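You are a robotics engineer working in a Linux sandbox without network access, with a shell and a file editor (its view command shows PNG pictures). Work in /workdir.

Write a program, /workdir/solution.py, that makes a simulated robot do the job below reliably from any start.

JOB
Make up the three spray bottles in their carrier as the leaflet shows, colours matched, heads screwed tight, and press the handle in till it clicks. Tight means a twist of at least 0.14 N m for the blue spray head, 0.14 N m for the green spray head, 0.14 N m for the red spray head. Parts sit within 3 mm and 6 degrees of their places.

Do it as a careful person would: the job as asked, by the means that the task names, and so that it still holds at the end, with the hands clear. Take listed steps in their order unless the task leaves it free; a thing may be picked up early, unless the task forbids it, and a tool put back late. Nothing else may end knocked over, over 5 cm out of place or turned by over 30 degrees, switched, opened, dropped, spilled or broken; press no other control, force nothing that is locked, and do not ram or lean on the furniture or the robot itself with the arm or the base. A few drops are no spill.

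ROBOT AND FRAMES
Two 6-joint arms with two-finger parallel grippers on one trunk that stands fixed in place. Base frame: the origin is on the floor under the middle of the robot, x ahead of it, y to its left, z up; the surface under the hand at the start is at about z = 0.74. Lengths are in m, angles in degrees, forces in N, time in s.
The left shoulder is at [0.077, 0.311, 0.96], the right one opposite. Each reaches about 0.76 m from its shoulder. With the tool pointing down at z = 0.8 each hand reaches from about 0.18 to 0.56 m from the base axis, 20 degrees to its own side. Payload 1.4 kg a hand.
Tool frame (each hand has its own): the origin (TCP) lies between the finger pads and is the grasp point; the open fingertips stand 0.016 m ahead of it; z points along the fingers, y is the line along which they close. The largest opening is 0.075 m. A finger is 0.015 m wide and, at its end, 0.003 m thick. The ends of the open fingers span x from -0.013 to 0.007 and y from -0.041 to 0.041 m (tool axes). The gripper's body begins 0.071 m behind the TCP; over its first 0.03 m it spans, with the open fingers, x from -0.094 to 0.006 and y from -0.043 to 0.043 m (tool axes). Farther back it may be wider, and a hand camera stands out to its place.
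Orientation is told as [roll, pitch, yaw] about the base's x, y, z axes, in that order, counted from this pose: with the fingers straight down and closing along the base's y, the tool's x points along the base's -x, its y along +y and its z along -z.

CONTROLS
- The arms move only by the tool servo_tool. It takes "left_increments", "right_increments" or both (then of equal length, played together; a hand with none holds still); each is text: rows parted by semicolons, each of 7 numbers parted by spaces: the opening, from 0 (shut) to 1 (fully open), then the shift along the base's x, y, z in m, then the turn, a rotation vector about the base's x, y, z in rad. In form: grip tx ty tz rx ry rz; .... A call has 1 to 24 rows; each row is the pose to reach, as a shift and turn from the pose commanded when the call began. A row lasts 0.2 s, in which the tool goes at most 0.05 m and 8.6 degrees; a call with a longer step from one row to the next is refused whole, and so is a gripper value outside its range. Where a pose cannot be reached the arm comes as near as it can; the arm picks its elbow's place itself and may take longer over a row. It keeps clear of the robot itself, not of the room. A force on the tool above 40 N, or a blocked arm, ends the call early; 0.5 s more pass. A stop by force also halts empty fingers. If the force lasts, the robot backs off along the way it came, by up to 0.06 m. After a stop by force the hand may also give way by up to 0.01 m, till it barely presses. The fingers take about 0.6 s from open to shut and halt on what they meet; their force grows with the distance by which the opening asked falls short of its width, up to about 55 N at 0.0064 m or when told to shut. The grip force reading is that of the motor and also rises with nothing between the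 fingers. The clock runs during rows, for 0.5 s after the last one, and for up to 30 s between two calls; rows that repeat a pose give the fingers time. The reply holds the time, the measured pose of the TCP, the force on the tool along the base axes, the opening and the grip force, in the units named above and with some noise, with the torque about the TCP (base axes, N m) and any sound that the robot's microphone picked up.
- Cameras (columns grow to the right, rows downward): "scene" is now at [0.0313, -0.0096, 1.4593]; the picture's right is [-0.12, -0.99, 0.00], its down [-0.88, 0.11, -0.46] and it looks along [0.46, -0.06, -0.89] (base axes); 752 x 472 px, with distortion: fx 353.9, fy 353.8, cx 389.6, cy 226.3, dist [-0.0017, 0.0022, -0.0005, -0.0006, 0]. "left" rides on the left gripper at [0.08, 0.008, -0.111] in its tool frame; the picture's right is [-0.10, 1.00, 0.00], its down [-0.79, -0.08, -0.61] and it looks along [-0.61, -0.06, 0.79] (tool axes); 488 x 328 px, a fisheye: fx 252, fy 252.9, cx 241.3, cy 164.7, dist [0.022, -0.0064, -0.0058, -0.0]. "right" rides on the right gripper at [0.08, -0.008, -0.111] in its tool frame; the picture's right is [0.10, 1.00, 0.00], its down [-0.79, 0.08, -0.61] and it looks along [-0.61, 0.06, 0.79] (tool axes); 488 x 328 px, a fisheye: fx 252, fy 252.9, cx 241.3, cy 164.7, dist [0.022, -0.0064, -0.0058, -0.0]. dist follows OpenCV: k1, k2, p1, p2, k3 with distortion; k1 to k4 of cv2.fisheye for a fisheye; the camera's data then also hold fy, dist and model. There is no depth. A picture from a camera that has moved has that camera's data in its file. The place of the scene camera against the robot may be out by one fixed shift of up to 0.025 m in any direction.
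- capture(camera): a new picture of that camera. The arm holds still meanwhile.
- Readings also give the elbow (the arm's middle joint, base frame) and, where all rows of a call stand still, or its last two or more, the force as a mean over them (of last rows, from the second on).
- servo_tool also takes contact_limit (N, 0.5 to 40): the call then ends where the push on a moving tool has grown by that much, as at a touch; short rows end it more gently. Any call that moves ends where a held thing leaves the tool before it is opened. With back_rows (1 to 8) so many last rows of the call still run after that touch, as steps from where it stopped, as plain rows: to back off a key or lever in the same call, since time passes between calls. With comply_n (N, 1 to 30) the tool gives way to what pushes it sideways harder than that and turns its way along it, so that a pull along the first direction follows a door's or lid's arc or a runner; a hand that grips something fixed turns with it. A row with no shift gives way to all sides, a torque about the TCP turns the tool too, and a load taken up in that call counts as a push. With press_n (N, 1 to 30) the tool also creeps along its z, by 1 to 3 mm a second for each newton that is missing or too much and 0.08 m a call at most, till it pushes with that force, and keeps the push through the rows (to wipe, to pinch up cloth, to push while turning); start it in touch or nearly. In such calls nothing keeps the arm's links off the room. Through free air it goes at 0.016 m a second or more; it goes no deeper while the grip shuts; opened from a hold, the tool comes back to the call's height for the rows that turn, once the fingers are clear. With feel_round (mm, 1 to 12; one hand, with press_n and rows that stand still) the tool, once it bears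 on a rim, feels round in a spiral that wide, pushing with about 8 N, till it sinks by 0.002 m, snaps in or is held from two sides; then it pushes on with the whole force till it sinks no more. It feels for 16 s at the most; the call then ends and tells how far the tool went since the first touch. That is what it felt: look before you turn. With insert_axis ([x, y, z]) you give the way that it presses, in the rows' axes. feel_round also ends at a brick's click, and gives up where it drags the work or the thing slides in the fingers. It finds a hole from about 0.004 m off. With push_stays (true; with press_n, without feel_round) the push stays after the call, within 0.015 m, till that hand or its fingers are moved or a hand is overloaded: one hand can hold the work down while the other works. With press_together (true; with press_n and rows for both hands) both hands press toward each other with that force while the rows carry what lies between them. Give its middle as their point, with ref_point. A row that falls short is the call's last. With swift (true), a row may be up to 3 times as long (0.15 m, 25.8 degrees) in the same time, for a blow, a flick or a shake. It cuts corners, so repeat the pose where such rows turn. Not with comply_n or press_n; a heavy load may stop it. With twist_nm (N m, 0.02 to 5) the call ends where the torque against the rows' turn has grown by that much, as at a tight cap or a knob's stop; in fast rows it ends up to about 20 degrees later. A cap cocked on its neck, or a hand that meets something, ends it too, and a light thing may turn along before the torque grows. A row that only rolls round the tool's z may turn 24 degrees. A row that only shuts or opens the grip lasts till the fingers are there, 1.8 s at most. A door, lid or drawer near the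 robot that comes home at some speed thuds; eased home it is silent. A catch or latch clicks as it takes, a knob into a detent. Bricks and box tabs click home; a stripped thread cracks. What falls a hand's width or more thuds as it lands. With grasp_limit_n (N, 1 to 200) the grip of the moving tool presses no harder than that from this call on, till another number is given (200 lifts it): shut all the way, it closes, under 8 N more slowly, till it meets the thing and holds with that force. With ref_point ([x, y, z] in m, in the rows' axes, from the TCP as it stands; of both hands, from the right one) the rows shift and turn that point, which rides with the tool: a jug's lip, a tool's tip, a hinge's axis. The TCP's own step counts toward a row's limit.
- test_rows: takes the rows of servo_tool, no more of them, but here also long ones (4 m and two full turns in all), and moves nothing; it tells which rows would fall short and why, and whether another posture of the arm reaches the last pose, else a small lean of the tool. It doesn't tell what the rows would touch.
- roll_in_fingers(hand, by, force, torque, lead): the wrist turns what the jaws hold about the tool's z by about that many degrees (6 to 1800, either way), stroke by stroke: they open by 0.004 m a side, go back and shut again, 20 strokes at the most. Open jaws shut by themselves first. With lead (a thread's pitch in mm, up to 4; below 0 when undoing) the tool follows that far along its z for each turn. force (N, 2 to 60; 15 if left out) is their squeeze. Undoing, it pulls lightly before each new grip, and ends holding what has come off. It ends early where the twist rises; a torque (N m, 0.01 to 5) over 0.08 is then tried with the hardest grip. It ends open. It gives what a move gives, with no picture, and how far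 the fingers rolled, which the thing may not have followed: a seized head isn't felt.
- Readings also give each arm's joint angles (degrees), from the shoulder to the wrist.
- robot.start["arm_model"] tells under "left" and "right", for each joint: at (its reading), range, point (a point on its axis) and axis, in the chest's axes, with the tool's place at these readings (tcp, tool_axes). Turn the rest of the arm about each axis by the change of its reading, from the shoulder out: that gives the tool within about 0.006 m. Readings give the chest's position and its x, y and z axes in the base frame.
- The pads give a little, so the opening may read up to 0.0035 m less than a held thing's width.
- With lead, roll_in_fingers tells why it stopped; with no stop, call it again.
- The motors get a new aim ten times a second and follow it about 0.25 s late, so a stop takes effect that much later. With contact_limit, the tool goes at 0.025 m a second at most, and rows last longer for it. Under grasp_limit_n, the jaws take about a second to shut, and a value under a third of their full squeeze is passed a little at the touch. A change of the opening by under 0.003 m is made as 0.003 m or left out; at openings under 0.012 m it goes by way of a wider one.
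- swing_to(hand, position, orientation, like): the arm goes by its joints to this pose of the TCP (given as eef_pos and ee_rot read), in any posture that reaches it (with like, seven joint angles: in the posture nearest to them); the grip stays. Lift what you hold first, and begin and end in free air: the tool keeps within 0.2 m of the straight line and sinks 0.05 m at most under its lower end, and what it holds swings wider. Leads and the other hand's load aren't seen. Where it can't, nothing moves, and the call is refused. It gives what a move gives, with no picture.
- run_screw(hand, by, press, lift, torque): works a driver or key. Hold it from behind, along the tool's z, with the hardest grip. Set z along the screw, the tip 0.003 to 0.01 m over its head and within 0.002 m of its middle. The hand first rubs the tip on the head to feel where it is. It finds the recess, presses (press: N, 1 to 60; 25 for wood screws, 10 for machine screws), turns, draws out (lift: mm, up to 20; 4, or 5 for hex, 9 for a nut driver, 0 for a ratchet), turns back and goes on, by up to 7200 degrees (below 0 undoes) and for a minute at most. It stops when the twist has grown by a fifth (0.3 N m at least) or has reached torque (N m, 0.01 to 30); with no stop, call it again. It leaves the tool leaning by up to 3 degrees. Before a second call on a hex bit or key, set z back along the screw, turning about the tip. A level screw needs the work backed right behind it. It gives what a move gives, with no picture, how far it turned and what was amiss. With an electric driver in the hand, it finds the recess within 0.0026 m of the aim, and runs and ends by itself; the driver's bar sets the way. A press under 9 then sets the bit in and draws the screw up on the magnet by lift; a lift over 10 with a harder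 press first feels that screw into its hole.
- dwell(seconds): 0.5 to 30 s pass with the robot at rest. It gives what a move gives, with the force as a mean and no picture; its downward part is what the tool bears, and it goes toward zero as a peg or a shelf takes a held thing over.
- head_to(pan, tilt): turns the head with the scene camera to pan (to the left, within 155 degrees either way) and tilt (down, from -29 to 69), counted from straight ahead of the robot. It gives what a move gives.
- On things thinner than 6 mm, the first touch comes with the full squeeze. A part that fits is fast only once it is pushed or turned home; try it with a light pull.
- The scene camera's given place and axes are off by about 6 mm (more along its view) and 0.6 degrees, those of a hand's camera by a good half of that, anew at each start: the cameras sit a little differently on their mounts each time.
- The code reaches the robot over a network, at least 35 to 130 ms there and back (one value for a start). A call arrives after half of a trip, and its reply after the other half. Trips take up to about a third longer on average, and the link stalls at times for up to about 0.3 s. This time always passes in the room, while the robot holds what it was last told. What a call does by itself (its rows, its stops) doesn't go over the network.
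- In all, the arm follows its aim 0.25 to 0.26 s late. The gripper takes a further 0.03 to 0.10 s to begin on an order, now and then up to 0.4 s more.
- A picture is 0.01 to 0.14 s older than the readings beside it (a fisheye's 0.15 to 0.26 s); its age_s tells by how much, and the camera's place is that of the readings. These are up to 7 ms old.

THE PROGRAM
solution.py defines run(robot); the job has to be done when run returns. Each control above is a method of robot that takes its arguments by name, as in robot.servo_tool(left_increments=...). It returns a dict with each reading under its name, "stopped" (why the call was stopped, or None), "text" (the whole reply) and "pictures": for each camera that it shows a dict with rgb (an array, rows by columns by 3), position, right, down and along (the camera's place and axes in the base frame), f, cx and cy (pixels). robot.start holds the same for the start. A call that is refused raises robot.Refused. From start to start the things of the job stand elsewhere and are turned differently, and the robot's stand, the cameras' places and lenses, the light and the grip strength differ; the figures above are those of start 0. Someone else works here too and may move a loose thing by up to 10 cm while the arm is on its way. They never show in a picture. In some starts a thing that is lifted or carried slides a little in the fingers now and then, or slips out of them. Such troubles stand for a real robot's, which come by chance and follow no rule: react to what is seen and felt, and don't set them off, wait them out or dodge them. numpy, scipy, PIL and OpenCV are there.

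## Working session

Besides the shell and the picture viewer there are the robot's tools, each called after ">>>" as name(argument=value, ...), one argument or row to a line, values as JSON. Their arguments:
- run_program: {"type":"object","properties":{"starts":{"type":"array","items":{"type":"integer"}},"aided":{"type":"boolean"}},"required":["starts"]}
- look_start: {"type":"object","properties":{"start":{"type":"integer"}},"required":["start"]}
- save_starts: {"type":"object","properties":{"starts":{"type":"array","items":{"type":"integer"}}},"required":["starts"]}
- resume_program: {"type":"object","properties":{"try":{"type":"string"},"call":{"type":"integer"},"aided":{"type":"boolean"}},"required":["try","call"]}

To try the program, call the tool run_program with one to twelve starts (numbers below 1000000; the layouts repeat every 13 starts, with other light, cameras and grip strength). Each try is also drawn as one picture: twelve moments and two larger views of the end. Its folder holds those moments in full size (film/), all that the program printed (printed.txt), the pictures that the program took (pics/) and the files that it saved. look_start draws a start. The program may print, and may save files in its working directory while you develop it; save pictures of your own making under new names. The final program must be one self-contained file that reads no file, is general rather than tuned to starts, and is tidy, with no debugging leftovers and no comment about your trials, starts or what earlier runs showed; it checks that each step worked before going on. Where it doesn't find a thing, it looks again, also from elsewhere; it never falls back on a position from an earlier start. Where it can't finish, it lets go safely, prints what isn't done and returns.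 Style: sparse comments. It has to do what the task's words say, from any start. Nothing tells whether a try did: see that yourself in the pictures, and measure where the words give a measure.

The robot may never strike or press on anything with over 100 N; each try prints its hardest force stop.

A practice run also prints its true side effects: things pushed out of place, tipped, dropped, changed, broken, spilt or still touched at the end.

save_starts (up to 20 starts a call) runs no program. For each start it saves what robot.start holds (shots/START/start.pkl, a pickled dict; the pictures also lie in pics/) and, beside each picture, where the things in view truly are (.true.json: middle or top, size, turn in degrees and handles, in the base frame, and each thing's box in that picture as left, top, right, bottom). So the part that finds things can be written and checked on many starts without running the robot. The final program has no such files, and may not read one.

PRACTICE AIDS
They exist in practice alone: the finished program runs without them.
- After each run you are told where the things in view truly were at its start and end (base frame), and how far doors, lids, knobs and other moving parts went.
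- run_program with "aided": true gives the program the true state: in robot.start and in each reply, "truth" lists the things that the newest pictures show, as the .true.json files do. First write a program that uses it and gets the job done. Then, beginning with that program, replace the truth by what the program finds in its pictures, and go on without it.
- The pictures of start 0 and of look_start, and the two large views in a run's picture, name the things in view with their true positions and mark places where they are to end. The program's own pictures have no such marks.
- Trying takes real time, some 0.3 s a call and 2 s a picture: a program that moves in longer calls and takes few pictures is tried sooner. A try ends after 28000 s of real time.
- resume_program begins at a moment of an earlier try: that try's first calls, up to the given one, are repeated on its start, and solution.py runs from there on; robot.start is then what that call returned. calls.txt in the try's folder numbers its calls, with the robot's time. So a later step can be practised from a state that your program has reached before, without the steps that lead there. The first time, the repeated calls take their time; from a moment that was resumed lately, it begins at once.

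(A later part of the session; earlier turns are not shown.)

```bash
cd /workdir/dev; cat src/50_*.py src/55_*.py
```

```text
# ---------------------------------------------------------------- clearance and routes

def clearance(balls, things, cap=.03):
    """The least gap between each set of balls and the things, up to cap."""
    flat = balls.reshape(-1, 4)
    x, y, z, radius = np.ascontiguousarray(flat.T)
    gap, reach = np.full(len(flat), cap), radius + cap
    for thing in things:
        corners = apply(thing.pose, thing.shape.corners)
        low, high = corners.min(0), corners.max(0)
        near = np.flatnonzero((z - reach < high[2]) & (y + reach > low[1]) & (y - reach < high[1])
                              & (x + reach > low[0]) & (x - reach < high[0]))
        for part in np.split(near, range(8000, len(near), 8000)) if len(near) else ():
            distance = thing.shape.distance(apply(inv(thing.pose), flat[part, :3]))
            gap[part] = np.minimum(gap[part], distance - radius[part])
    return gap.reshape(balls.shape[:-1]).min(-1)


def separation(balls, others):
    """The least gap between each set of balls and one other set."""
    flat = balls.reshape((-1,) + balls.shape[-2:])
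    gaps = [(cdist(one[:, :3], others[:, :3]) - one[:, 3:] - others[:, 3]).min() for one in flat]
    return np.array(gaps).reshape(balls.shape[:-2])


def skin_balls(thing):
    return np.c_[thing.shape.skin, np.full(len(thing.shape.skin), MM)]


def travel(a, b):
    return norm((a - b) * [1.3, 1, 1, .7, .7, .5])


def find_route(arm, goal, gap_at, margin):
    """Joint waypoints from where the arm is to goal; gap_at rates joint values."""
    ends = np.array([arm.q, goal])
    end_tools, end_gaps = arm.tool(ends), gap_at(ends)

    def free(path):
        tools = arm.tool(path)[:, None]
        away = norm(tools[..., :3, 3] - end_tools[:, :3, 3]) + .05 * norm(tools[..., :3, 0] - end_tools[:, :3, 0])
        return gap_at(path) >= np.minimum(margin, (np.minimum(end_gaps - .0015, end_gaps * .7) + .15 * away).min(1))

    def passable(a, b):
        length = travel(a, b)
        first = np.arange(.35, min(5, length), .35) / length
        shares = np.r_[first, np.linspace(0, 1, 3 + int(length / 1.3))[1:-1], 1 - first]
        return free(a + shares[:, None] * (b - a)).all()

    if passable(*ends):
        return ends
    rng = np.random.default_rng(0)
    tools = arm.tool(np.linspace(*ends, 5))
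    lifted = [arm.solve(shift(z=up) @ tools @ shift(z=-back)) for up, back in product((0, .04, .09, .15), (0, .04, .1))]
    scattered = ends[0] + rng.random((200, 1)) * (goal - ends[0]) + rng.normal(size=(200, 6)) * [15, 20, 20, 25, 20, 25]
    beside = ends[np.arange(60) % 2] + rng.normal(size=(60, 6)) * [4, 6, 6, 10, 8, 8]
    nodes = np.vstack(lifted[1:] + [np.linspace(*ends, 3) * [1, 0, 0, 0, 1, 1] + PARK * [0, 1, 1, 1, 0, 0], beside, scattered])
    nodes = nodes[arm.freedom(nodes) > 1]
    nodes = np.vstack([ends, nodes[free(nodes)][:120]])
    lengths = travel(nodes[:, None], nodes) + 5
    lengths[0, 1] = lengths[1, 0] = np.inf
    checked = set()
    for _ in range(400):
        previous = dijkstra(lengths, indices=1, return_predecessors=True)[1]
        if previous[0] < 0:
            break
        chain = [0]
        while chain[-1] != 1:
            chain.append(previous[chain[-1]])
        for a, b in zip(chain, chain[1:]):
            if (a, b) not in checked and not passable(nodes[a], nodes[b]):
                lengths[a, b] = lengths[b, a] = np.inf
                break
            checked.add((a, b))
        else:
            return nodes[chain]
    return None


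def rate(arm, tools, opening, things):
    """Cost of tool paths (path, waypoint, 4, 4); infinite where out of reach or in collision."""
    good, q = np.arange(len(tools)), np.zeros(tools.shape[:2] + (6,))
    freedom, gap = np.full(len(tools), 99.0), np.full(len(tools), .02)
    for step in range(tools.shape[1]):
        q[good, step] = arm.solve(tools[good, step])
        freedom[good] = np.minimum(freedom[good], arm.freedom(q[good, step]))
        good = good[freedom[good] > 2.5]
    good = good[(abs(np.diff(q[good], axis=1)) < 60).all((1, 2))]
    opening = np.broadcast_to(opening, len(tools))
    floors, others = ([t for t in things if (t.name in FLOORS) == floor] for floor in (True, False))
    for step in range(tools.shape[1]):
        for part in np.split(good, range(500, len(good), 500)) if len(good) else ():
            balls = arm.balls(q[part, step], opening[part])
            gap[part] = np.min([gap[part], clearance(balls, others, .02), 4 * clearance(balls, floors, .005)], 0)
        good = good[gap[good] > .001]
    cost = np.full(len(tools), np.inf)
    cost[good] = 4 * np.exp(-gap[good] / .004) + 1.5 * np.exp(-freedom[good] / 8)
    return cost


def viewpoints(arm, target, distances):
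    """Joint values from which the hand's camera looks at a point, past the fingertips."""
    yaw, tilt, roll, distance = grid(range(-80, 81, 20), range(-15, 91, 15), range(-90, 91, 45), distances)
    aim = arm.mount[:3, 3] + distance[:, None] * [-math.sin(22 * DEG), 0, math.cos(22 * DEG)]
    q = arm.solve(shift(*target) @ rz(bearing(target - arm.base) + yaw) @ ry(-tilt) @ DOWN @ rz(roll) @ shift(*-aim.T))
    return q[arm.freedom(q) > 6]


def in_sight(point, eyes, scene, balls):
    rays = eyes - point
    offsets = balls[:, :3] - point
    along = np.clip(unit(rays) @ offsets.T, 0, norm(rays)[:, None])
    past_robot = (norm(offsets) ** 2 - along ** 2 > balls[:, 3] ** 2).all(1)
    return past_robot & (first_hits(point, rays, scene)[0] > 1)


def told(ray):
    """The information that a view along a ray gives on a position."""
    way = unit(ray)
    return (np.eye(3) - way[..., None] * way[..., None, :]) / (norm(ray) ** 2)[..., None, None]


def telling_views(arm, q, carrier_pose, count):
    """Of these joint values, those whose views of the carrier say most about the arm's errors, in a short tour."""
    def seen(errors):
        camera = shift(*errors[6:9]) @ arm.tool(q + errors[:6]) @ arm.mount @ pose_of(errors[9:])
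        return inv(camera) @ carrier_pose

    plain = seen(np.zeros(15))
    size = np.maximum(norm(plain[:, :3, 3]) / .25, 1)[:, None, None]
    jacobian = np.stack([twist_of(inv(plain) @ seen(step)) for step in np.diag(Arm.ERRORS) * .01], -1) * 100
    jacobian /= spread(.8, .25)[:, None] * size
    information, chosen = np.eye(15), []
    for _ in range(count):
        totals = information + np.swapaxes(jacobian, 1, 2) @ jacobian
        doubt = np.einsum('nij,ij->n', np.linalg.inv(totals), 1e-3 * np.diag([0] * 9 + [8e3] * 3 + [0] * 3)
                          + np.einsum('nki,nkj->ij', jacobian, jacobian) / len(q) / 20)
        doubt[chosen] = np.inf
        chosen.append(np.argmin(doubt))
        information = totals[chosen[-1]]
    tour = [arm.q]
    while chosen:
        tour.append(q[chosen.pop(np.argmin(travel(q[chosen], tour[-1])))])
    return tour[1:]


# ---------------------------------------------------------------- grasps, hand-overs and regrasps

APPROACH = shift(z=[0, -.015, -.03, -.05])
SPINS = rz(np.arange(0, 360, 10))
LIFTS = {'bottle': .05, 'ring': .04, 'tube': .06, 'head': .04, 'handle': .045}
HAND_OVER_COST, PUT_DOWN_COST = 3.0, 3.5
# The poses in which a part may be put down on the way.
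STATIONS = {'bottle': SPINS, 'ring': np.r_[SPINS, SPINS @ OTHER_FACE],
            'head': np.concatenate([shift(z=z) @ SPINS[::3] @ rx(roll) for z, roll in ((0, 0), (.017, 98), (.017, -98))])}


def pinch(x, z, tilt, depth):
    """The tool across y at a point of a part (mm), which lies depth mm ahead of the TCP."""
    return shift(x * MM, 0, z * MM) @ ry(-tilt) @ DOWN @ shift(z=-depth * MM)


def rim_pinch(floor, tilt):
    """A pinch on a low round rim, with the fingertips' lowest corner at floor."""
    return pinch(0, floor + 7 * abs(math.cos(tilt * DEG)) + 7 * abs(math.sin(tilt * DEG)), tilt, 9)


# Each grasp: the tool's pose on the part, the width, the gap for each finger, a cost, and whether it will do for fitting.
def bottle_grasps():
    for tilt in range(-130, 131, 10):
        yield pinch(0, 121, tilt, 4), 25, 8, abs(tilt) / 150, True
    for z, tilt in product((40, 74), (*range(45, 136, 15), *range(-135, -44, 15))):
        yield pinch(0, z, tilt, 0), 52, 8, .8 + abs(abs(tilt) - 90) / 150, True


def ring_grasps():
    for face in (np.eye(4), OTHER_FACE):
        for tilt in range(-80, 81, 10):
            yield face @ rim_pinch(2.5, tilt), 39, 6, abs(tilt) / 100, True
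        for side, roll, tilt in product((-1, 1), (-10, 0, 10), range(-40, 41, 10)):
            wall = shift(0, side * .0165, .005) @ rx(roll) @ shift(z=-.005)
            yield face @ wall @ rim_pinch(3 + abs(roll) / 8, tilt), 7, 5.5, .5 + abs(roll) / 20, False


def tube_grasps():
    for tilt in range(-80, 81, 10):
        yield rim_pinch(126.5, tilt), 12, 9, abs(tilt) / 150, True
    for z, tilt in product((65, 100), (*range(45, 136, 15), *range(-135, -44, 15))):
        yield pinch(0, z, tilt, 12), 6, 9, .5 + abs(abs(tilt) - 90) / 150, False


def head_grasps():
    for flip, tilt in product((0, 180), range(-120, 121, 10)):
        yield shift(-.005) @ rz(flip) @ pinch(0, 53, tilt, 4), 24, 8, abs(tilt) / 200, True
    for spin, tilt in product(SPINS, range(-135, 136, 15)):
        yield spin @ rim_pinch(3, tilt), 33, 5.5, .3, True
    for spin, tilt in product(SPINS, range(-180, 180, 15)):
        yield spin @ pinch(0, 11, tilt, 11), 33, 3.6, 1.5, False
    for roll, tilt, (depth, gap) in product((-90, 90), range(-180, 180, 10), ((8, 6), (12, 4))):
        yield shift(.046, 0, .0563) @ rx(roll) @ pinch(0, 0, tilt, depth), 17.5, gap, depth / 5, False
        yield shift(z=.0335) @ rx(roll) @ pinch(0, 0, tilt, depth - 2), 67, 4, depth / 4, False


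def handle_grasps():
    for flip, x, roll, tilt in product((0, 180), (0, -22, 22), range(-90, 91, 15), range(-90, 91, 15)):
        cost = (abs(roll) + abs(tilt)) / 200 + abs(x) / 20
        yield rz(flip) @ shift(z=.21) @ rx(roll) @ pinch(x, 0, tilt, 3), 21, 8, cost, True
    for spin, z, tilt in product(SPINS[::2], (120, 155, 183), (60, 75, 90, 105, -70, -90, -110)):
        yield spin @ pinch(0, z, tilt, 7), 14, 8, .6, True


class Grasps:
    """The ways to hold a kind of part."""

    def __init__(self, shape, options, round_part):
        poses, width, gap, cost, firm = map(np.array, zip(*options))
        width, opening = width * MM, (width + 2 * gap) * MM
        part = [Thing('part', 'part', shape, pose=np.eye(4))]
        free = clearance(moved(poses[:, None] @ APPROACH, hand_balls(opening)[:, None]), part).min(1)
        good = np.flatnonzero((free > .002) & (clearance(moved(poses, hand_balls(width)), part) > -.002))
        self.spins = SPINS if round_part else SPINS[:1]
        self.poses = (self.spins @ poses[good, None]).reshape(-1, 4, 4)
        self.width, self.opening, self.cost, self.firm = (
            values[good].repeat(len(self.spins)) for values in (width, opening, cost + np.exp(-free / .002) * 2, firm))


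GRASPS = {'bottle': Grasps(bottle_shape(RED), bottle_grasps(), True), 'ring': Grasps(ring_shape(RED), ring_grasps(), True),
          'tube': Grasps(TUBE, tube_grasps(), True), 'head': Grasps(head_shape(RED), head_grasps(), False),
          'handle': Grasps(HANDLE, handle_grasps(), False)}
NO_WAY = (np.inf, None)


def cheapest(cost, count):
    order = np.argsort(cost)[:count]
    return order[np.isfinite(cost[order])]


def best_of(*options):
    return min(options, key=lambda option: option[0])


class Plan:
    """Chooses hands and grasps that take a part along one of its entry paths (path, waypoint, 4, 4)."""

    def __init__(self, cell, thing, entries, tolls):
        self.cell, self.thing, self.entries, self.tolls = cell, thing, entries, tolls
        self.grasps, self.obstacles = GRASPS[thing.kind], cell.resting(thing)
        self.solids = [t for t in self.obstacles if t.name not in FLOORS]
        self.placing, self.direct_costs = {}, {}
        spins = len(self.grasps.spins)
        for arm in cell.arms:
            costs = [(self.path_costs(arm, self.grasps.poses[i], i, entries) + tolls).min(initial=np.inf)
                     if self.grasps.firm[i] else np.inf for i in range(0, len(self.grasps.poses), spins)]
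            self.placing[arm] = np.repeat(costs, spins)

    def path_costs(self, arm, grip, index, paths):
        tools = paths[:, ::-1] @ grip
        return rate(arm, np.concatenate([tools, tools[:, :1] @ APPROACH[2]], 1), self.grasps.opening[index], self.obstacles)

    def pick_costs(self, arm, pose, indices=slice(None)):
        tools = (pose @ self.grasps.poses[indices])[:, None]
        tools = np.concatenate([shift(z=LIFTS[self.thing.kind]) @ tools, tools @ APPROACH], 1)
        return rate(arm, tools, self.grasps.opening[indices], self.obstacles) + self.grasps.cost[indices]

    def alike(self, index):
        poses, width = self.grasps.poses, self.grasps.width
        return (norm(poses[:, :3, 2] - poses[index, :3, 2]) < .45) & (width == width[index])

    def pick(self, pose, deep=False):
        """The cheapest (cost, arm, grasp) to take the part where it rests; deep allows one more step on the way."""
        costs = {arm: self.pick_costs(arm, pose) + self.cell.grudges(self.thing, arm) for arm in self.cell.arms}
        totals = {arm: cost + self.placing[arm] for arm, cost in costs.items()}
        best = best_of(*((total.min(), arm, total.argmin()) for arm, total in totals.items()))
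        for _, (arm, cost) in product(range(4), costs.items()):
            index = cost.argmin()
            if cost[index] < best[0] and not (deep and best[0] < np.inf):
                onward = self.onward(arm, self.grasps.poses[index], index, best[0] - cost[index], deep)
                best = best_of(best, (cost[index] + onward[0], arm, index))
                cost[self.alike(index)] = np.inf
        return best

    def onward(self, arm, grip, index, limit=np.inf, deep=False):
        """The cheapest (cost, action, details) for a part in a hand; dearer ways than limit are not sought."""
        best, taker, width = NO_WAY, self.cell.other(arm), self.grasps.width[index]
        if self.grasps.firm[index] and len(self.entries):
            cost = self.path_costs(arm, grip, index, self.entries) + self.tolls
            best = (cost.min(), 'insert', self.entries[cost.argmin()])
        if min(limit, best[0]) > HAND_OVER_COST + 1:
            best = best_of(best, self.hand_over(arm, grip, width, self.placing[taker]))
        if min(limit, best[0]) > PUT_DOWN_COST + 2:
            best = best_of(best, self.put_down(arm, grip, index, self.direct_cost, 24))
        if deep and best[0] == np.inf:
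            best = self.put_down(arm, grip, index, lambda rest: self.pick(rest)[0], 5)
        values = np.zeros(len(self.grasps.poses))
        for _ in range(6 if deep and best[0] == np.inf else 0):
            cost, *relay = self.hand_over(arm, grip, width, values)
            if cost < best[0]:
                best = best_of(best, (cost + self.onward(taker, self.grasps.poses[relay[2]], relay[2])[0], *relay))
                values[self.alike(relay[2])] = np.inf
        return best

    def free_places(self, arm, count=4):
        """Places on the board that have room and lie well for an arm, with a cost for each."""
        places = apply(self.cell.bench, grid(np.arange(-.21, .03, .02), np.arange(-.34, .35, .02), [0]).T)
        room = clearance(np.c_[places + [0, 0, .004], np.zeros(len(places))][:, None], self.solids, .11)
        cost = (.11 - room) * 12 + abs(norm((places - arm.base)[:, :2]) - .38) * 6
        cost[room < .04] = np.inf
        for _ in range(count):
            best = cost.argmin()
            if cost[best] < np.inf:
                yield places[best], cost[best]
                cost[norm(places - places[best]) < .08] = np.inf

    def put_down(self, arm, grip, index, cost_from, count):
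        """The cheapest way on by a rest on the board; cost_from rates a resting pose, count of them at most."""
        stations, options, best = STATIONS.get(self.thing.kind), [], NO_WAY
        for place, toll in self.free_places(arm) if stations is not None else ():
            paths = shift(z=[.04, 0]) @ (shift(*place) @ stations)[:, None]
            room = clearance(moved(paths, skin_balls(self.thing)), self.solids).min(1)
            costs = np.where(room > .012, self.path_costs(arm, grip, index, paths) + toll + PUT_DOWN_COST, np.inf)
            options += [(costs[i], paths[i]) for i in cheapest(costs, 1 if len(self.grasps.spins) > 1 else count // 2)]
        for cost, path in sorted(options, key=lambda option: option[0])[:count]:
            if cost + 1 < best[0]:
                best = best_of(best, (cost + cost_from(path[-1]), 'put down', path))
        return best

    def direct_cost(self, pose):
        if pose.tobytes() not in self.direct_costs:
            able = {arm: np.flatnonzero(np.isfinite(cost)) for arm, cost in self.placing.items()}
            self.direct_costs[pose.tobytes()] = min(
                (self.pick_costs(arm, pose, some) + self.placing[arm][some]).min(initial=np.inf) for arm, some in able.items())
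        return self.direct_costs[pose.tobytes()]

    def hands_apart(self, grip, width, indices):
        """Cost of taking the part by these grasps from a hand that holds it by grip."""
        grasps = self.grasps
        taking = moved(grasps.poses[indices, None] @ APPROACH[[0, 2]], hand_balls(grasps.opening[indices])[:, None])
        gap = separation(taking, moved(grip, hand_balls(width))).min(1)
        free = np.flatnonzero(gap > .003)
        leaving = moved(grip @ APPROACH[[0, 2]], hand_balls(width + .012)).reshape(-1, 4)
        holding = moved(grasps.poses[indices[free]], hand_balls(grasps.width[indices[free]]))
        gap[free] = np.minimum(gap[free], separation(holding, leaving))
        return np.where(gap > .003, 3 * np.exp(-np.maximum(gap, 0) / .005), np.inf)

    def hand_over(self, giver, grip, width, values):
        """The cheapest way on by the other hand, given what each of its grasps will cost from there on."""
        taker, grasps = self.cell.other(giver), self.grasps
        value = values + grasps.cost + self.cell.grudges(self.thing, taker)
        indices = cheapest(value, 700)
        cost = value[indices] + self.hands_apart(grip, width, indices)
        indices, cost = indices[cheapest(cost, 150)], cost[cheapest(cost, 150)]
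        meetings, ease = self.meetings(giver)
        meeting, lot = np.zeros((len(indices), 3), int), np.zeros((len(indices), 3))
        for i, index in enumerate(indices):
            freedom = taker.freedom(taker.solve(meetings @ (inv(grip) @ grasps.poses[index])))
            total = np.where(freedom > 6, ease + 1.5 * np.exp(-np.maximum(freedom, 0) / 12), np.inf)
            meeting[i] = np.argsort(total)[[0, 3, 12]]
            lot[i] = cost[i] + total[meeting[i]] + HAND_OVER_COST
        best = NO_WAY
        for flat in cheapest(lot.ravel(), 60):
            if lot.flat[flat] < best[0]:
                index, tool = indices[flat // 3], meetings[meeting.flat[flat]]
                best = best_of(best, (lot.flat[flat] + self.meeting_cost(giver, tool, grip, width, index), 'hand over', tool, index))
        return best

    def meetings(self, giver):
        """Tool poses over the board, between the arms, in which the giver may offer a part."""
        places = grid((.3, .36, .42, .48), (-.07, 0, .07), (.9, .96, 1.02)).T
        room = clearance(np.c_[places, np.zeros(len(places))][:, None], self.obstacles, .12)
        short = np.maximum(-.22 - apply(inv(self.cell.bench), places)[:, 0], 0)
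        cost = (.12 - room) * 30 + short * 20 + places @ [4, 0, 4] + abs(places[:, 1]) * 3
        chosen = np.argsort(cost)[[0, 1, 3, 6]]
        which, yaw, tilt, roll = grid(chosen, range(-60, 61, 15), range(0, 106, 15), range(-105, 106, 15))
        place = places[which.astype(int)]
        tools = shift(*place.T) @ rz(bearing(place - giver.base) + yaw) @ ry(-tilt) @ DOWN @ rz(roll)
        freedom = giver.freedom(giver.solve(tools))
        good = freedom > 8
        return tools[good], 1.5 * np.exp(-freedom[good] / 12) + cost[which.astype(int)][good] - cost.min()

    def meeting_cost(self, giver, tool, grip, width, index):
        taker, opening = self.cell.other(giver), self.grasps.opening[index]
        leaving, taking = tool @ APPROACH, tool @ inv(grip) @ self.grasps.poses[index] @ APPROACH
        cost = rate(giver, leaving[None], width + .012, self.obstacles)[0] + rate(taker, taking[None], opening, self.obstacles)[0]
        if cost < np.inf:
            one, two = giver.balls(giver.solve(tool), width), taker.balls(taker.solve(taking[0]), opening)
            gap = min(separation(one[len(HAND):], two), separation(two[len(HAND):], one),
                      clearance(moved(tool @ inv(grip), skin_balls(self.thing)), self.obstacles))
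            cost += 0 if gap > .028 else np.inf
        return cost
```

```bash
cd /workdir/dev; cat src/60_*.py src/70_*.py
```

```text
# ---------------------------------------------------------------- moving and looking

PARK = np.array([-50, -20, 108, 68, 90, -20.])
HEAD_AIM = (0, 56)
STRAIN_LEFT = np.array([.7, 1, .7, 0, .6, .4])  # the share of a joint's load that a stop leaves in its command


def row_sizes(poses):
    """Each step between tool poses as a share of the longest step that a row may take."""
    turned = ((poses[1:, :3, :3] * poses[:-1, :3, :3]).sum((1, 2)) - 1) / 2
    return np.maximum(norm(np.diff(poses[:, :3, 3], axis=0)) / .05, np.arccos(np.clip(turned, -1, 1)) / (8.6 * DEG))


class Cell:
    """The robot and what it knows of the things round it."""

    def __init__(self, robot):
        self.robot = robot
        self.arms = [Arm(side, robot.start) for side in ('left', 'right')]
        self.things = [Thing('trunk', 'fixture', TRUNK, pose=np.eye(4))]
        self.scene_error = np.eye(4)
        self.heard = ''

    def other(self, arm):
        return self.arms[arm is self.arms[0]]

    def known(self, *skipped):
        return [t for t in self.things if t.pose is not None and t not in skipped]

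    def holder(self, thing):
        return next((arm for arm in self.arms if arm.held is thing), None)

    def note(self, guess):
        guess.thing.move(guess.pose)
        arm = self.holder(guess.thing)
        if arm:
            arm.hold = inv(arm.pose) @ guess.pose

    def resting(self, *skipped):
        return self.known(*skipped, *(arm.held for arm in self.arms))

    def call(self, name, **options):
        try:
            reply = getattr(self.robot, name)(**options)
        except self.robot.Refused as refusal:
            raise Trouble(f'{name} was refused: {refusal}')
        self.heard += str(reply.get('heard', ''))
        for arm in self.arms if 't' in reply else ():
            arm.update(reply)
            if arm.held:
                arm.held.pose = arm.pose @ arm.hold
        return reply

    def send(self, arm, aims, **options):
        """Plays joint aims (as readings), one a row. Returns why the arm stopped short, if it did."""
        aims = [arm.solve(arm.command, arm.base), *aims]
        if not np.isfinite(aims).all():
            raise Trouble(f'the {arm.side} hand cannot reach that far')
        sizes = row_sizes(arm.links(np.array(aims), arm.base)[5])
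        aims = np.vstack([np.linspace(a, b, 2 + int(size * 1.03))[1:] for a, b, size in zip(aims, aims[1:], sizes)])
        poses = arm.links(aims, arm.base)[5]
        while len(poses):
            count = 24 if len(poses) <= 24 and row_sizes(poses).sum() < 19 else min(18, len(poses) - 6)
            part, poses = poses[:count], poses[count:]
            turns = Rotation.from_matrix(part[:, :3, :3] @ arm.command[:3, :3].T).as_rotvec()
            rows = np.c_[np.full(len(part), min(1, arm.jaws / FULL_OPENING)), part[:, :3, 3] - arm.command[:3, 3], turns]
            text = '; '.join(' '.join(f'{value:.5f}' for value in row) for row in rows)
            reply = self.call('servo_tool', **{arm.side + '_increments': text}, **options)
            arm.command = part[-1]
            stop = reply['stopped'] or next((key for key in reply if 'out of reach' in key), None)
            if stop:
                arm.command = read_pose(reply, arm.side)
                return stop
        return None

    def follow(self, arm, path, pace=1.0, rest=2, push=None, **options):
        """Runs along a path of joint values, leading each joint by its friction and by the give under a push.

        push is a downward force (N) and the point of the tool that bears it."""
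        path = np.vstack([np.linspace(a, b, 2 + int(travel(a, b) / 2))[:-1] for a, b in zip(path, path[1:])] + [path[-1]])
        effort = np.maximum(row_sizes(arm.tool(path)) / .87, abs(np.diff(path, axis=0)).max(1) / 12)
        effort = np.r_[0, np.cumsum(effort + 1e-9)] / pace
        speeds = np.ones(1)
        while speeds.sum() < effort[-1]:
            rank = np.arange(len(speeds) + 1)
            speeds = np.minimum(1, np.minimum(.5 * (rank + 1), .3 * (len(rank) - rank)))
        marks = np.cumsum(speeds) / speeds.sum() * effort[-1]
        steps = np.array([np.interp(marks, effort, column) for column in path.T]).T
        aims, last = [], path[0]
        for q in steps:
            moving = abs(q - last) > .04
            way = np.where(moving, np.sign(q - last), arm.way)
            arm.lag, arm.way, last = arm.lag + LEAD * (way - arm.way), way, np.where(moving, q, last)
            give = arm.levers(q, push[1])[:, 2] * push[0] * (1 / STIFFNESS + SAG) if push else 0
            aims.append(arm.readings_for(q) + arm.lag - give)
        stop = self.send(arm, aims + aims[-1:] * rest, **options)
        if stop:
            arm.lag, arm.way = np.zeros(6), np.zeros(6)
            if push:
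                strain = arm.levers(arm.q, np.zeros(3)) @ np.r_[arm.force, arm.torque] / STIFFNESS * STRAIN_LEFT
                arm.command = arm.links(arm.readings - strain, arm.base)[5]
            return stop
        for q in path:
            arm.play = np.where(abs(q - path[-1]) > .5, np.sign(q - path[-1]) * PLAY, arm.play)
        if rest and not push:
            arm.lag = np.clip(aims[-1] - arm.readings - arm.play, -1.2, 1.2)
        return None

    def gap_at(self, arm, q, opening, cap=.03):
        other = self.other(arm)
        balls, others = arm.balls(q, opening), other.balls(other.q, other.opening)
        if arm.held:
            balls = np.concatenate([balls, moved(arm.tool(q) @ arm.hold, skin_balls(arm.held))], -2)
        gap = clearance(balls, self.known(arm.held), cap)
        near = (cdist(balls[:, ::5, :3].reshape(-1, 3), others[::4, :3]).reshape(len(q), -1) < .16).any(1)
        gap[near] = np.minimum(gap[near], separation(padded(balls[near]), padded(others)))
        return np.min([gap, *((travel(q, bad) - 4) * MM for bad in arm.refused[-3:])], 0)

    def route(self, arm, goal, width, margins=(.018, .007)):
        for margin in margins:
            path = find_route(arm, goal, lambda q: self.gap_at(arm, q, width, margin + .002), margin)
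            if path is not None:
                return path
        return None

    def run_route(self, arm, path, opening, rest):
        if not arm.held:
            arm.jaws = opening
        arm.anchor()
        stop = self.follow(arm, path, .8 if arm.held else 1, rest)
        if stop:
            arm.refused.append(arm.q)
            raise (OutOfBounds if 'out of reach' in stop else Trouble)(f'the {arm.side} arm stopped on its way: {stop}')

    def go(self, arm, goal, opening=FULL_OPENING, rest=4, **options):
        """Moves through free air to these joint values."""
        path = self.route(arm, goal, arm.opening if arm.held else max(opening, arm.opening), **options)
        if path is None:
            raise Trouble(f'the {arm.side} arm has no free way')
        self.run_route(arm, path, opening, rest)

    def slide(self, arm, goal, pace=.3, **options):
        """Moves the tool in a straight line. Returns why it stopped short, if it did."""
        start = arm.pose
        change = twist_of(inv(start) @ goal)
        count = 2 + int(norm(change[:3]) / .01 + norm(change[3:]) / .06)
        path = arm.solve(np.array([start @ pose_of(change * part) for part in np.linspace(0, 1, count)]))
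        if (arm.freedom(path[1:]) < min(-1.5, arm.freedom(path[0]))).any() or abs(np.diff(path, axis=0)).max() > 30:
            raise Trouble(f'the {arm.side} hand cannot reach that far')
        return self.follow(arm, path, pace, **options)

    def settle(self, arm, goal, point=None, tolerance=.0005):
        """Brings the tool to a pose, and with care a point (base frame) that is to ride with it."""
        point = goal[:3, 3] if point is None else point
        local = apply(inv(goal), point)
        for attempt in range(5):
            miss = point - apply(arm.pose, local)[0]
            turned = norm(twist_of(inv(arm.pose) @ goal)[3:]) / DEG
            if norm(miss * [1, 1, .4]) < tolerance and turned < .9:
                break
            stop = self.slide(arm, goal if turned > .7 else shift(*miss) @ arm.pose)
            if stop:
                raise Trouble(f'the {arm.side} hand met something: {stop}')

    def withdraw(self, arm, tool):
        """Draws the hand back from a pose, along the straight way that leaves it most room."""
        ways = grid((.05, .035, .02, 0), (0, .02, .045), (0, -.03, .03), (0, -15, 15))
        back, up, aside, pitch = ways[:, :, None] * np.linspace(.15, 1, 9)
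        paths = arm.solve(shift(z=up) @ tool @ shift(aside, 0, -back) @ ry(pitch))
        good = (arm.freedom(paths) > min(1, arm.freedom(arm.q))).all(1) & (abs(paths - arm.q) < 45).all((1, 2))
        if good.any():
            gaps = self.gap_at(arm, paths[good].reshape(-1, 6), arm.opening, .02).reshape(-1, 9)
            detour = norm((ways.T - [.05, 0, 0, 0]) * [1, 1, 1, .002])[good]
            best = np.argmax(np.minimum(gaps.min(1), .005) * 4 + gaps.mean(1) + gaps[:, -1] - .06 * detour)
            arm.anchor()
            self.follow(arm, np.vstack([arm.q, paths[good][best]]), .4, 3)

    def set_jaws(self, arm, opening, force=None):
        arm.jaws = opening
        options = {} if force is None else {'grasp_limit_n': force}
        self.send(arm, [arm.solve(arm.command, arm.base)] * (4 if force else 2), **options)

    def park(self, *arms):
        for arm in arms:
            if travel(arm.q, PARK) > 8:
                self.go(arm, PARK, arm.jaws, rest=0)

    def snap(self, arm=None):
        """A view from a hand's camera, or from the scene camera."""
        name = arm.side if arm else 'scene'
        picture = self.call('capture', camera=name)['pictures'][name]
        balls = np.vstack([each.balls(each.q, each.opening) for each in self.arms])
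        if arm:
            return View(picture, arm.pose @ arm.mount, HAND_VIEW_NOISE, balls)
        return View(picture, self.scene_error @ picture_pose(picture), SCENE_VIEW_NOISE, balls)

    def look(self, arm, points, seen=(), skipped=(), avoid=()):
        """The view of these points that adds most to the views seen; the arm keeps clear of the balls to avoid."""
        middle, other = points.mean(0), self.other(arm)
        q = viewpoints(arm, middle, (.17, .22, .29, .38, .5))
        eyes = (arm.tool(q) @ arm.mount)[:, :3, 3]
        scene, balls = [(t.shape, t.pose) for t in self.known(*skipped)], other.balls(other.q, other.opening)
        share = np.mean([in_sight(point, eyes, scene, balls) for point in points], 0)
        known = 3 * np.eye(3) + sum(told(view.pose[:3, 3] - middle) for view in seen)
        cost = travel(q, arm.q) / 300 - np.log(np.linalg.det(known + told(eyes - middle) * share[:, None, None] ** 2))
        cost[share < .25] = np.inf
        width, failures = arm.opening if arm.held else FULL_OPENING, 0
        for some in np.array_split(cheapest(cost, 400), 20):
            some = some[self.gap_at(arm, q[some], width) > .022] if len(some) else some
            for goal in q[some]:
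                if all(separation(arm.balls(goal, width), keep) > .025 for keep in avoid) and failures < 4:
                    path = self.route(arm, goal, width)
                    failures += path is None
                    if path is not None:
                        try:
                            self.run_route(arm, path, FULL_OPENING, 4)
                            return self.snap(arm)
                        except OutOfBounds:
                            failures += 1
        return None


# ---------------------------------------------------------------- finding things

def marks(thing, count=10):
    """Some points spread over a thing."""
    skin = thing.shape.skin
    return apply(thing.pose, skin[np.linspace(0, len(skin) - 1, count).astype(int)] * .8 + thing.shape.centre * .2)


class Survey(Cell):
    """Finds the bench, the carrier and the parts, and keeps track of them."""

    def __init__(self, robot):
        super().__init__(robot)
        self.bench = None
        self.carrier = Thing('carrier', 'carrier', CARRIER)
        self.bottles, self.heads, self.rings = (
            {colour: Thing(f'{word} {kind}', kind, build(colour), colour) for colour, word in COLOURS.items()}
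            for kind, build in (('bottle', bottle_shape), ('head', head_shape), ('ring', ring_shape)))
        self.tubes = [Thing(f'dip tube {i + 1}', 'tube', TUBE) for i in range(3)]
        self.handle = Thing('handle', 'handle', HANDLE)
        self.coloured = [*self.bottles.values(), *self.heads.values(), *self.rings.values()]
        self.fixtures = [Thing(name, 'fixture', Shape(*pieces, step=6)) for name, pieces in FIXTURES.items()]
        self.fixtures += [Thing(name, 'fixture', Shape((UNKNOWN, corners), step=500)) for name, corners in SURROUNDINGS.items()]
        self.things += [self.carrier, *self.coloured, *self.tubes, self.handle, *self.fixtures]

    def on_bench(self, place):
        depth, across, _ = apply(inv(self.bench), place)[0]
        return -.36 < depth < .27 and -.62 < across < .6 and (depth < .075 or abs(across - .03) > .2)

    def first_look(self):
        for arm in self.arms:
            stop = self.follow(arm, np.array([arm.q, np.r_[arm.q[0], PARK[1:4], arm.q[4:]], PARK]), rest=0)
            if stop:
                raise Trouble(f'the {arm.side} arm could not draw back: {stop}')
        for pan, tilt in (HEAD_AIM, (0, 48), (-15, 56), (15, 56), (0, 64)):
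            self.call('head_to', pan=pan, tilt=tilt)
            self.call('dwell', seconds=.5)
            self.scene_error = np.eye(4)
            view = self.snap()
            guess = detect_carrier(self.carrier, view, [])
            if guess and guess.score > .6:
                level = shift(*guess.pose[:3, 3]) @ rz(bearing(guess.pose[:3, 0]))
                pose = fit([Guess(self.carrier, level, spread(30, (.01, .01, 5)))], [view], [], .01)[0].pose
                self.scene_error = shift(z=BOARD_TOP - pose[2, 3])
                self.carrier.pose, view.pose = self.scene_error @ pose, self.scene_error @ view.pose
                if self.find_bench(view):
                    return view
        raise Trouble('the carrier and its bench were not found')

    def find_bench(self, view):
        guess = detect_bench(view, self.carrier)
        self.bench = shift(*guess.pose[:2, 3], BOARD_TOP) @ rz(bearing(guess.pose[:3, 0]))
        for fixture in self.fixtures:
            fixture.pose = self.bench
        for thing, place in zip(self.tubes + [self.handle], TUBE_PLACES + [HANDLE_PLACE]):
            thing.pose = self.bench @ place
        return guess.score > .5

    def calibrate_arms(self):
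        """Learns how far the readings of each arm are off, from views of the carrier."""
        sightings, middle = [], self.carrier.pose[:3, 3] + [0, 0, .04]
        for arm in self.arms:
            q = viewpoints(arm, middle, (.22, .28, .36))
            q = q[self.gap_at(arm, q, FULL_OPENING, cap=.06) > .055]
            for goal in telling_views(arm, q, self.carrier.pose, 14):
                self.go(arm, goal, margins=(.05, .035))
                view = self.snap(arm)
                guess = detect_carrier(self.carrier, view, self.known())
                if guess and guess.score > .6:
                    sightings.append((arm, arm.readings + arm.play, view.pose, guess))
            self.go(arm, PARK, rest=0, margins=(.05, .035))
        misses, self.carrier.pose = calibrate(sightings, self.carrier.pose)
        return all(sum(miss < 6 for miss, seen in zip(misses, sightings) if seen[0] is arm) >= 10 for arm in self.arms)

    def align_scene(self):
        view = self.snap()
        guess = detect_carrier(self.carrier, view, [])
        if not guess or guess.score < .6:
            return False
        frame = self.carrier.pose @ shift(z=.04)
        level = shift(*guess.pose[:3, 3]) @ rz(bearing(guess.pose[:3, 0]))
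        pose = fit([Guess(self.carrier, level, spread(30, (.01, .01, 5)))], [view], [], .01)[0].pose
        change = self.carrier.pose @ inv(pose)
        if norm(apply(change, frame[:3, 3])[0] - frame[:3, 3]) > .03:
            return False
        self.scene_error, view.pose = change @ self.scene_error, change @ view.pose
        self.find_bench(view)
        self.scan(view)
        return True

    def outline(self, thing, view):
        return Outline(view, thing.shape, thing.pose, [(t.shape, t.pose) for t in self.known(thing)])

    def scan(self, view):
        """Follows the loose coloured parts in a view, and seeks those that are missing."""
        loose = [t for t in self.coloured if t.seat is None and not self.holder(t)]
        for thing in loose:
            if thing.pose is not None:
                outline = self.outline(thing, view)
                if outline.share > .5 and outline.match(.006)[0] < .35:
                    thing.pose = None
        for thing in loose:
            if thing.pose is None:
                guess = self.seek(thing, view)
                thing.pose = guess and guess.pose

    def seek(self, thing, view, allowed=None):
        others = self.resting(thing)
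        for guess in detect(thing, view, self.known(), allowed or self.on_bench):
            solid = [t for t in others if t.name not in (*FLOORS, 'rack')]
            if guess.score > .45 and guess.support > 15 and clearance(moved(guess.pose, skin_balls(thing)), solid) > -.009:
                return guess
        return None

    def prepare(self):
        for _ in range(3):
            self.scan(self.first_look())
            if self.calibrate_arms() and self.align_scene():
                return
            for thing in self.things[1:]:
                thing.pose = None
        raise Trouble('the arms could not be calibrated')

    def refresh(self):
        """Draws the arms back and follows up on whatever has been moved."""
        self.park(*self.arms)
        view = self.snap()
        self.check_carrier(view)
        self.scan(view)

    def check_carrier(self, view):
        outline = self.outline(self.carrier, view)
        if outline.share > .1 and outline.match(.008)[0] < .55 * outline.trust:
            self.track_carrier(view)

    def track_carrier(self, view):
        carrier, found = self.carrier, []
        middle = carrier.centre
        for yaw in range(-60, 61, 10):
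            pose = carrier.pose @ rz(yaw)
            riders = [(t.shape, pose @ inv(carrier.pose) @ t.pose) for t in carrier.riders]
            score, offset = Outline(view, CARRIER, pose, riders).match(.12)
            found.append((score, shift(*(on_level(view, view.pixels(middle[None])[0] + offset, middle[2]) - middle)) @ pose))
        old, guesses = carrier.pose, []
        for _, pose in sorted(found, key=lambda item: -item[0])[:4]:
            carrier.move(pose)
            guesses += fit([Guess(carrier, pose, spread((20, 20, 1), (.1, .1, 8)))], [view], self.known(), .012, (7, 5, 4, 3, 2, 2))
        best = max(guesses, key=lambda guess: guess.score)
        carrier.move(best.pose if best.score > .45 else old)

    def nearest_arm(self, place):
        return min(self.arms, key=lambda arm: norm(place - arm.base))

    def resting_guess(self, thing, pose):
        sigma = RESTS[thing.kind][2] if thing.kind in RESTS else spread((8, 8, 2), (2, 2, 8))
        return Guess(thing, pose, sigma, shift(*apply(pose, thing.shape.centre)[0]))

    def search(self, thing):
        """Looks all over the bench for a part, with the hands' cameras."""
        for depth, across in sorted(product((-.15, .05), (-.42, -.2, 0, .2, .42)), key=lambda at: at[1] * (thing.kind != 'head' and -1 or 1)):
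            place = apply(self.bench, np.array([depth, across, .03]))
            arm = self.nearest_arm(place[0])
            self.park(self.other(arm))
            view = self.look(arm, place + box((-.06, .06), (-.06, .06), (0,)))
            guess = view and self.seek(thing, view)
            if guess:
                return self.note(guess)
        raise Trouble(f'the {thing.name} was not found')

    def close_views(self, thing, *skipped):
        arm, views = self.nearest_arm(thing.centre), []
        self.park(self.other(arm))
        for _ in range(2):
            views += filter(None, [self.look(arm, marks(thing), views, [thing, *skipped])])
        if not views:
            raise Trouble(f'the {thing.name} cannot be seen')
        return views

    def locate(self, thing):
        """Measures a resting part and its neighbours in two close views, which it returns."""
        if thing.pose is None:
            self.search(thing)
        centre, views, poses = thing.centre, self.close_views(thing), [thing.pose]
        if thing.kind in RESTS:
            poses += [g.pose for g in detect(thing, views[0], self.known(), lambda place: norm(place - centre) < .13)]
        if thing.kind == 'bottle':
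            poses += [pose @ shift(z=.098) @ rx(180) for pose in poses[:2] if lean(pose) > 45]
        best = max((fit([self.resting_guess(thing, pose)], views, self.known(), .015, (7, 5, 4, 3, 2, 2))[0] for pose in poses),
                   key=lambda guess: guess.score)
        if best.score < .45:
            thing.pose = None
            raise Trouble(f'the {thing.name} is not where it was')
        self.note(best)
        for other in self.resting(thing):
            if other.kind in GRASPS and other.seat is None and norm(other.centre - centre) < .2:
                guess = fit([self.resting_guess(other, other.pose)], views, self.known(), .012)[0]
                if guess.score > .55 and guess.support > 60:
                    self.note(guess)
        return views
```

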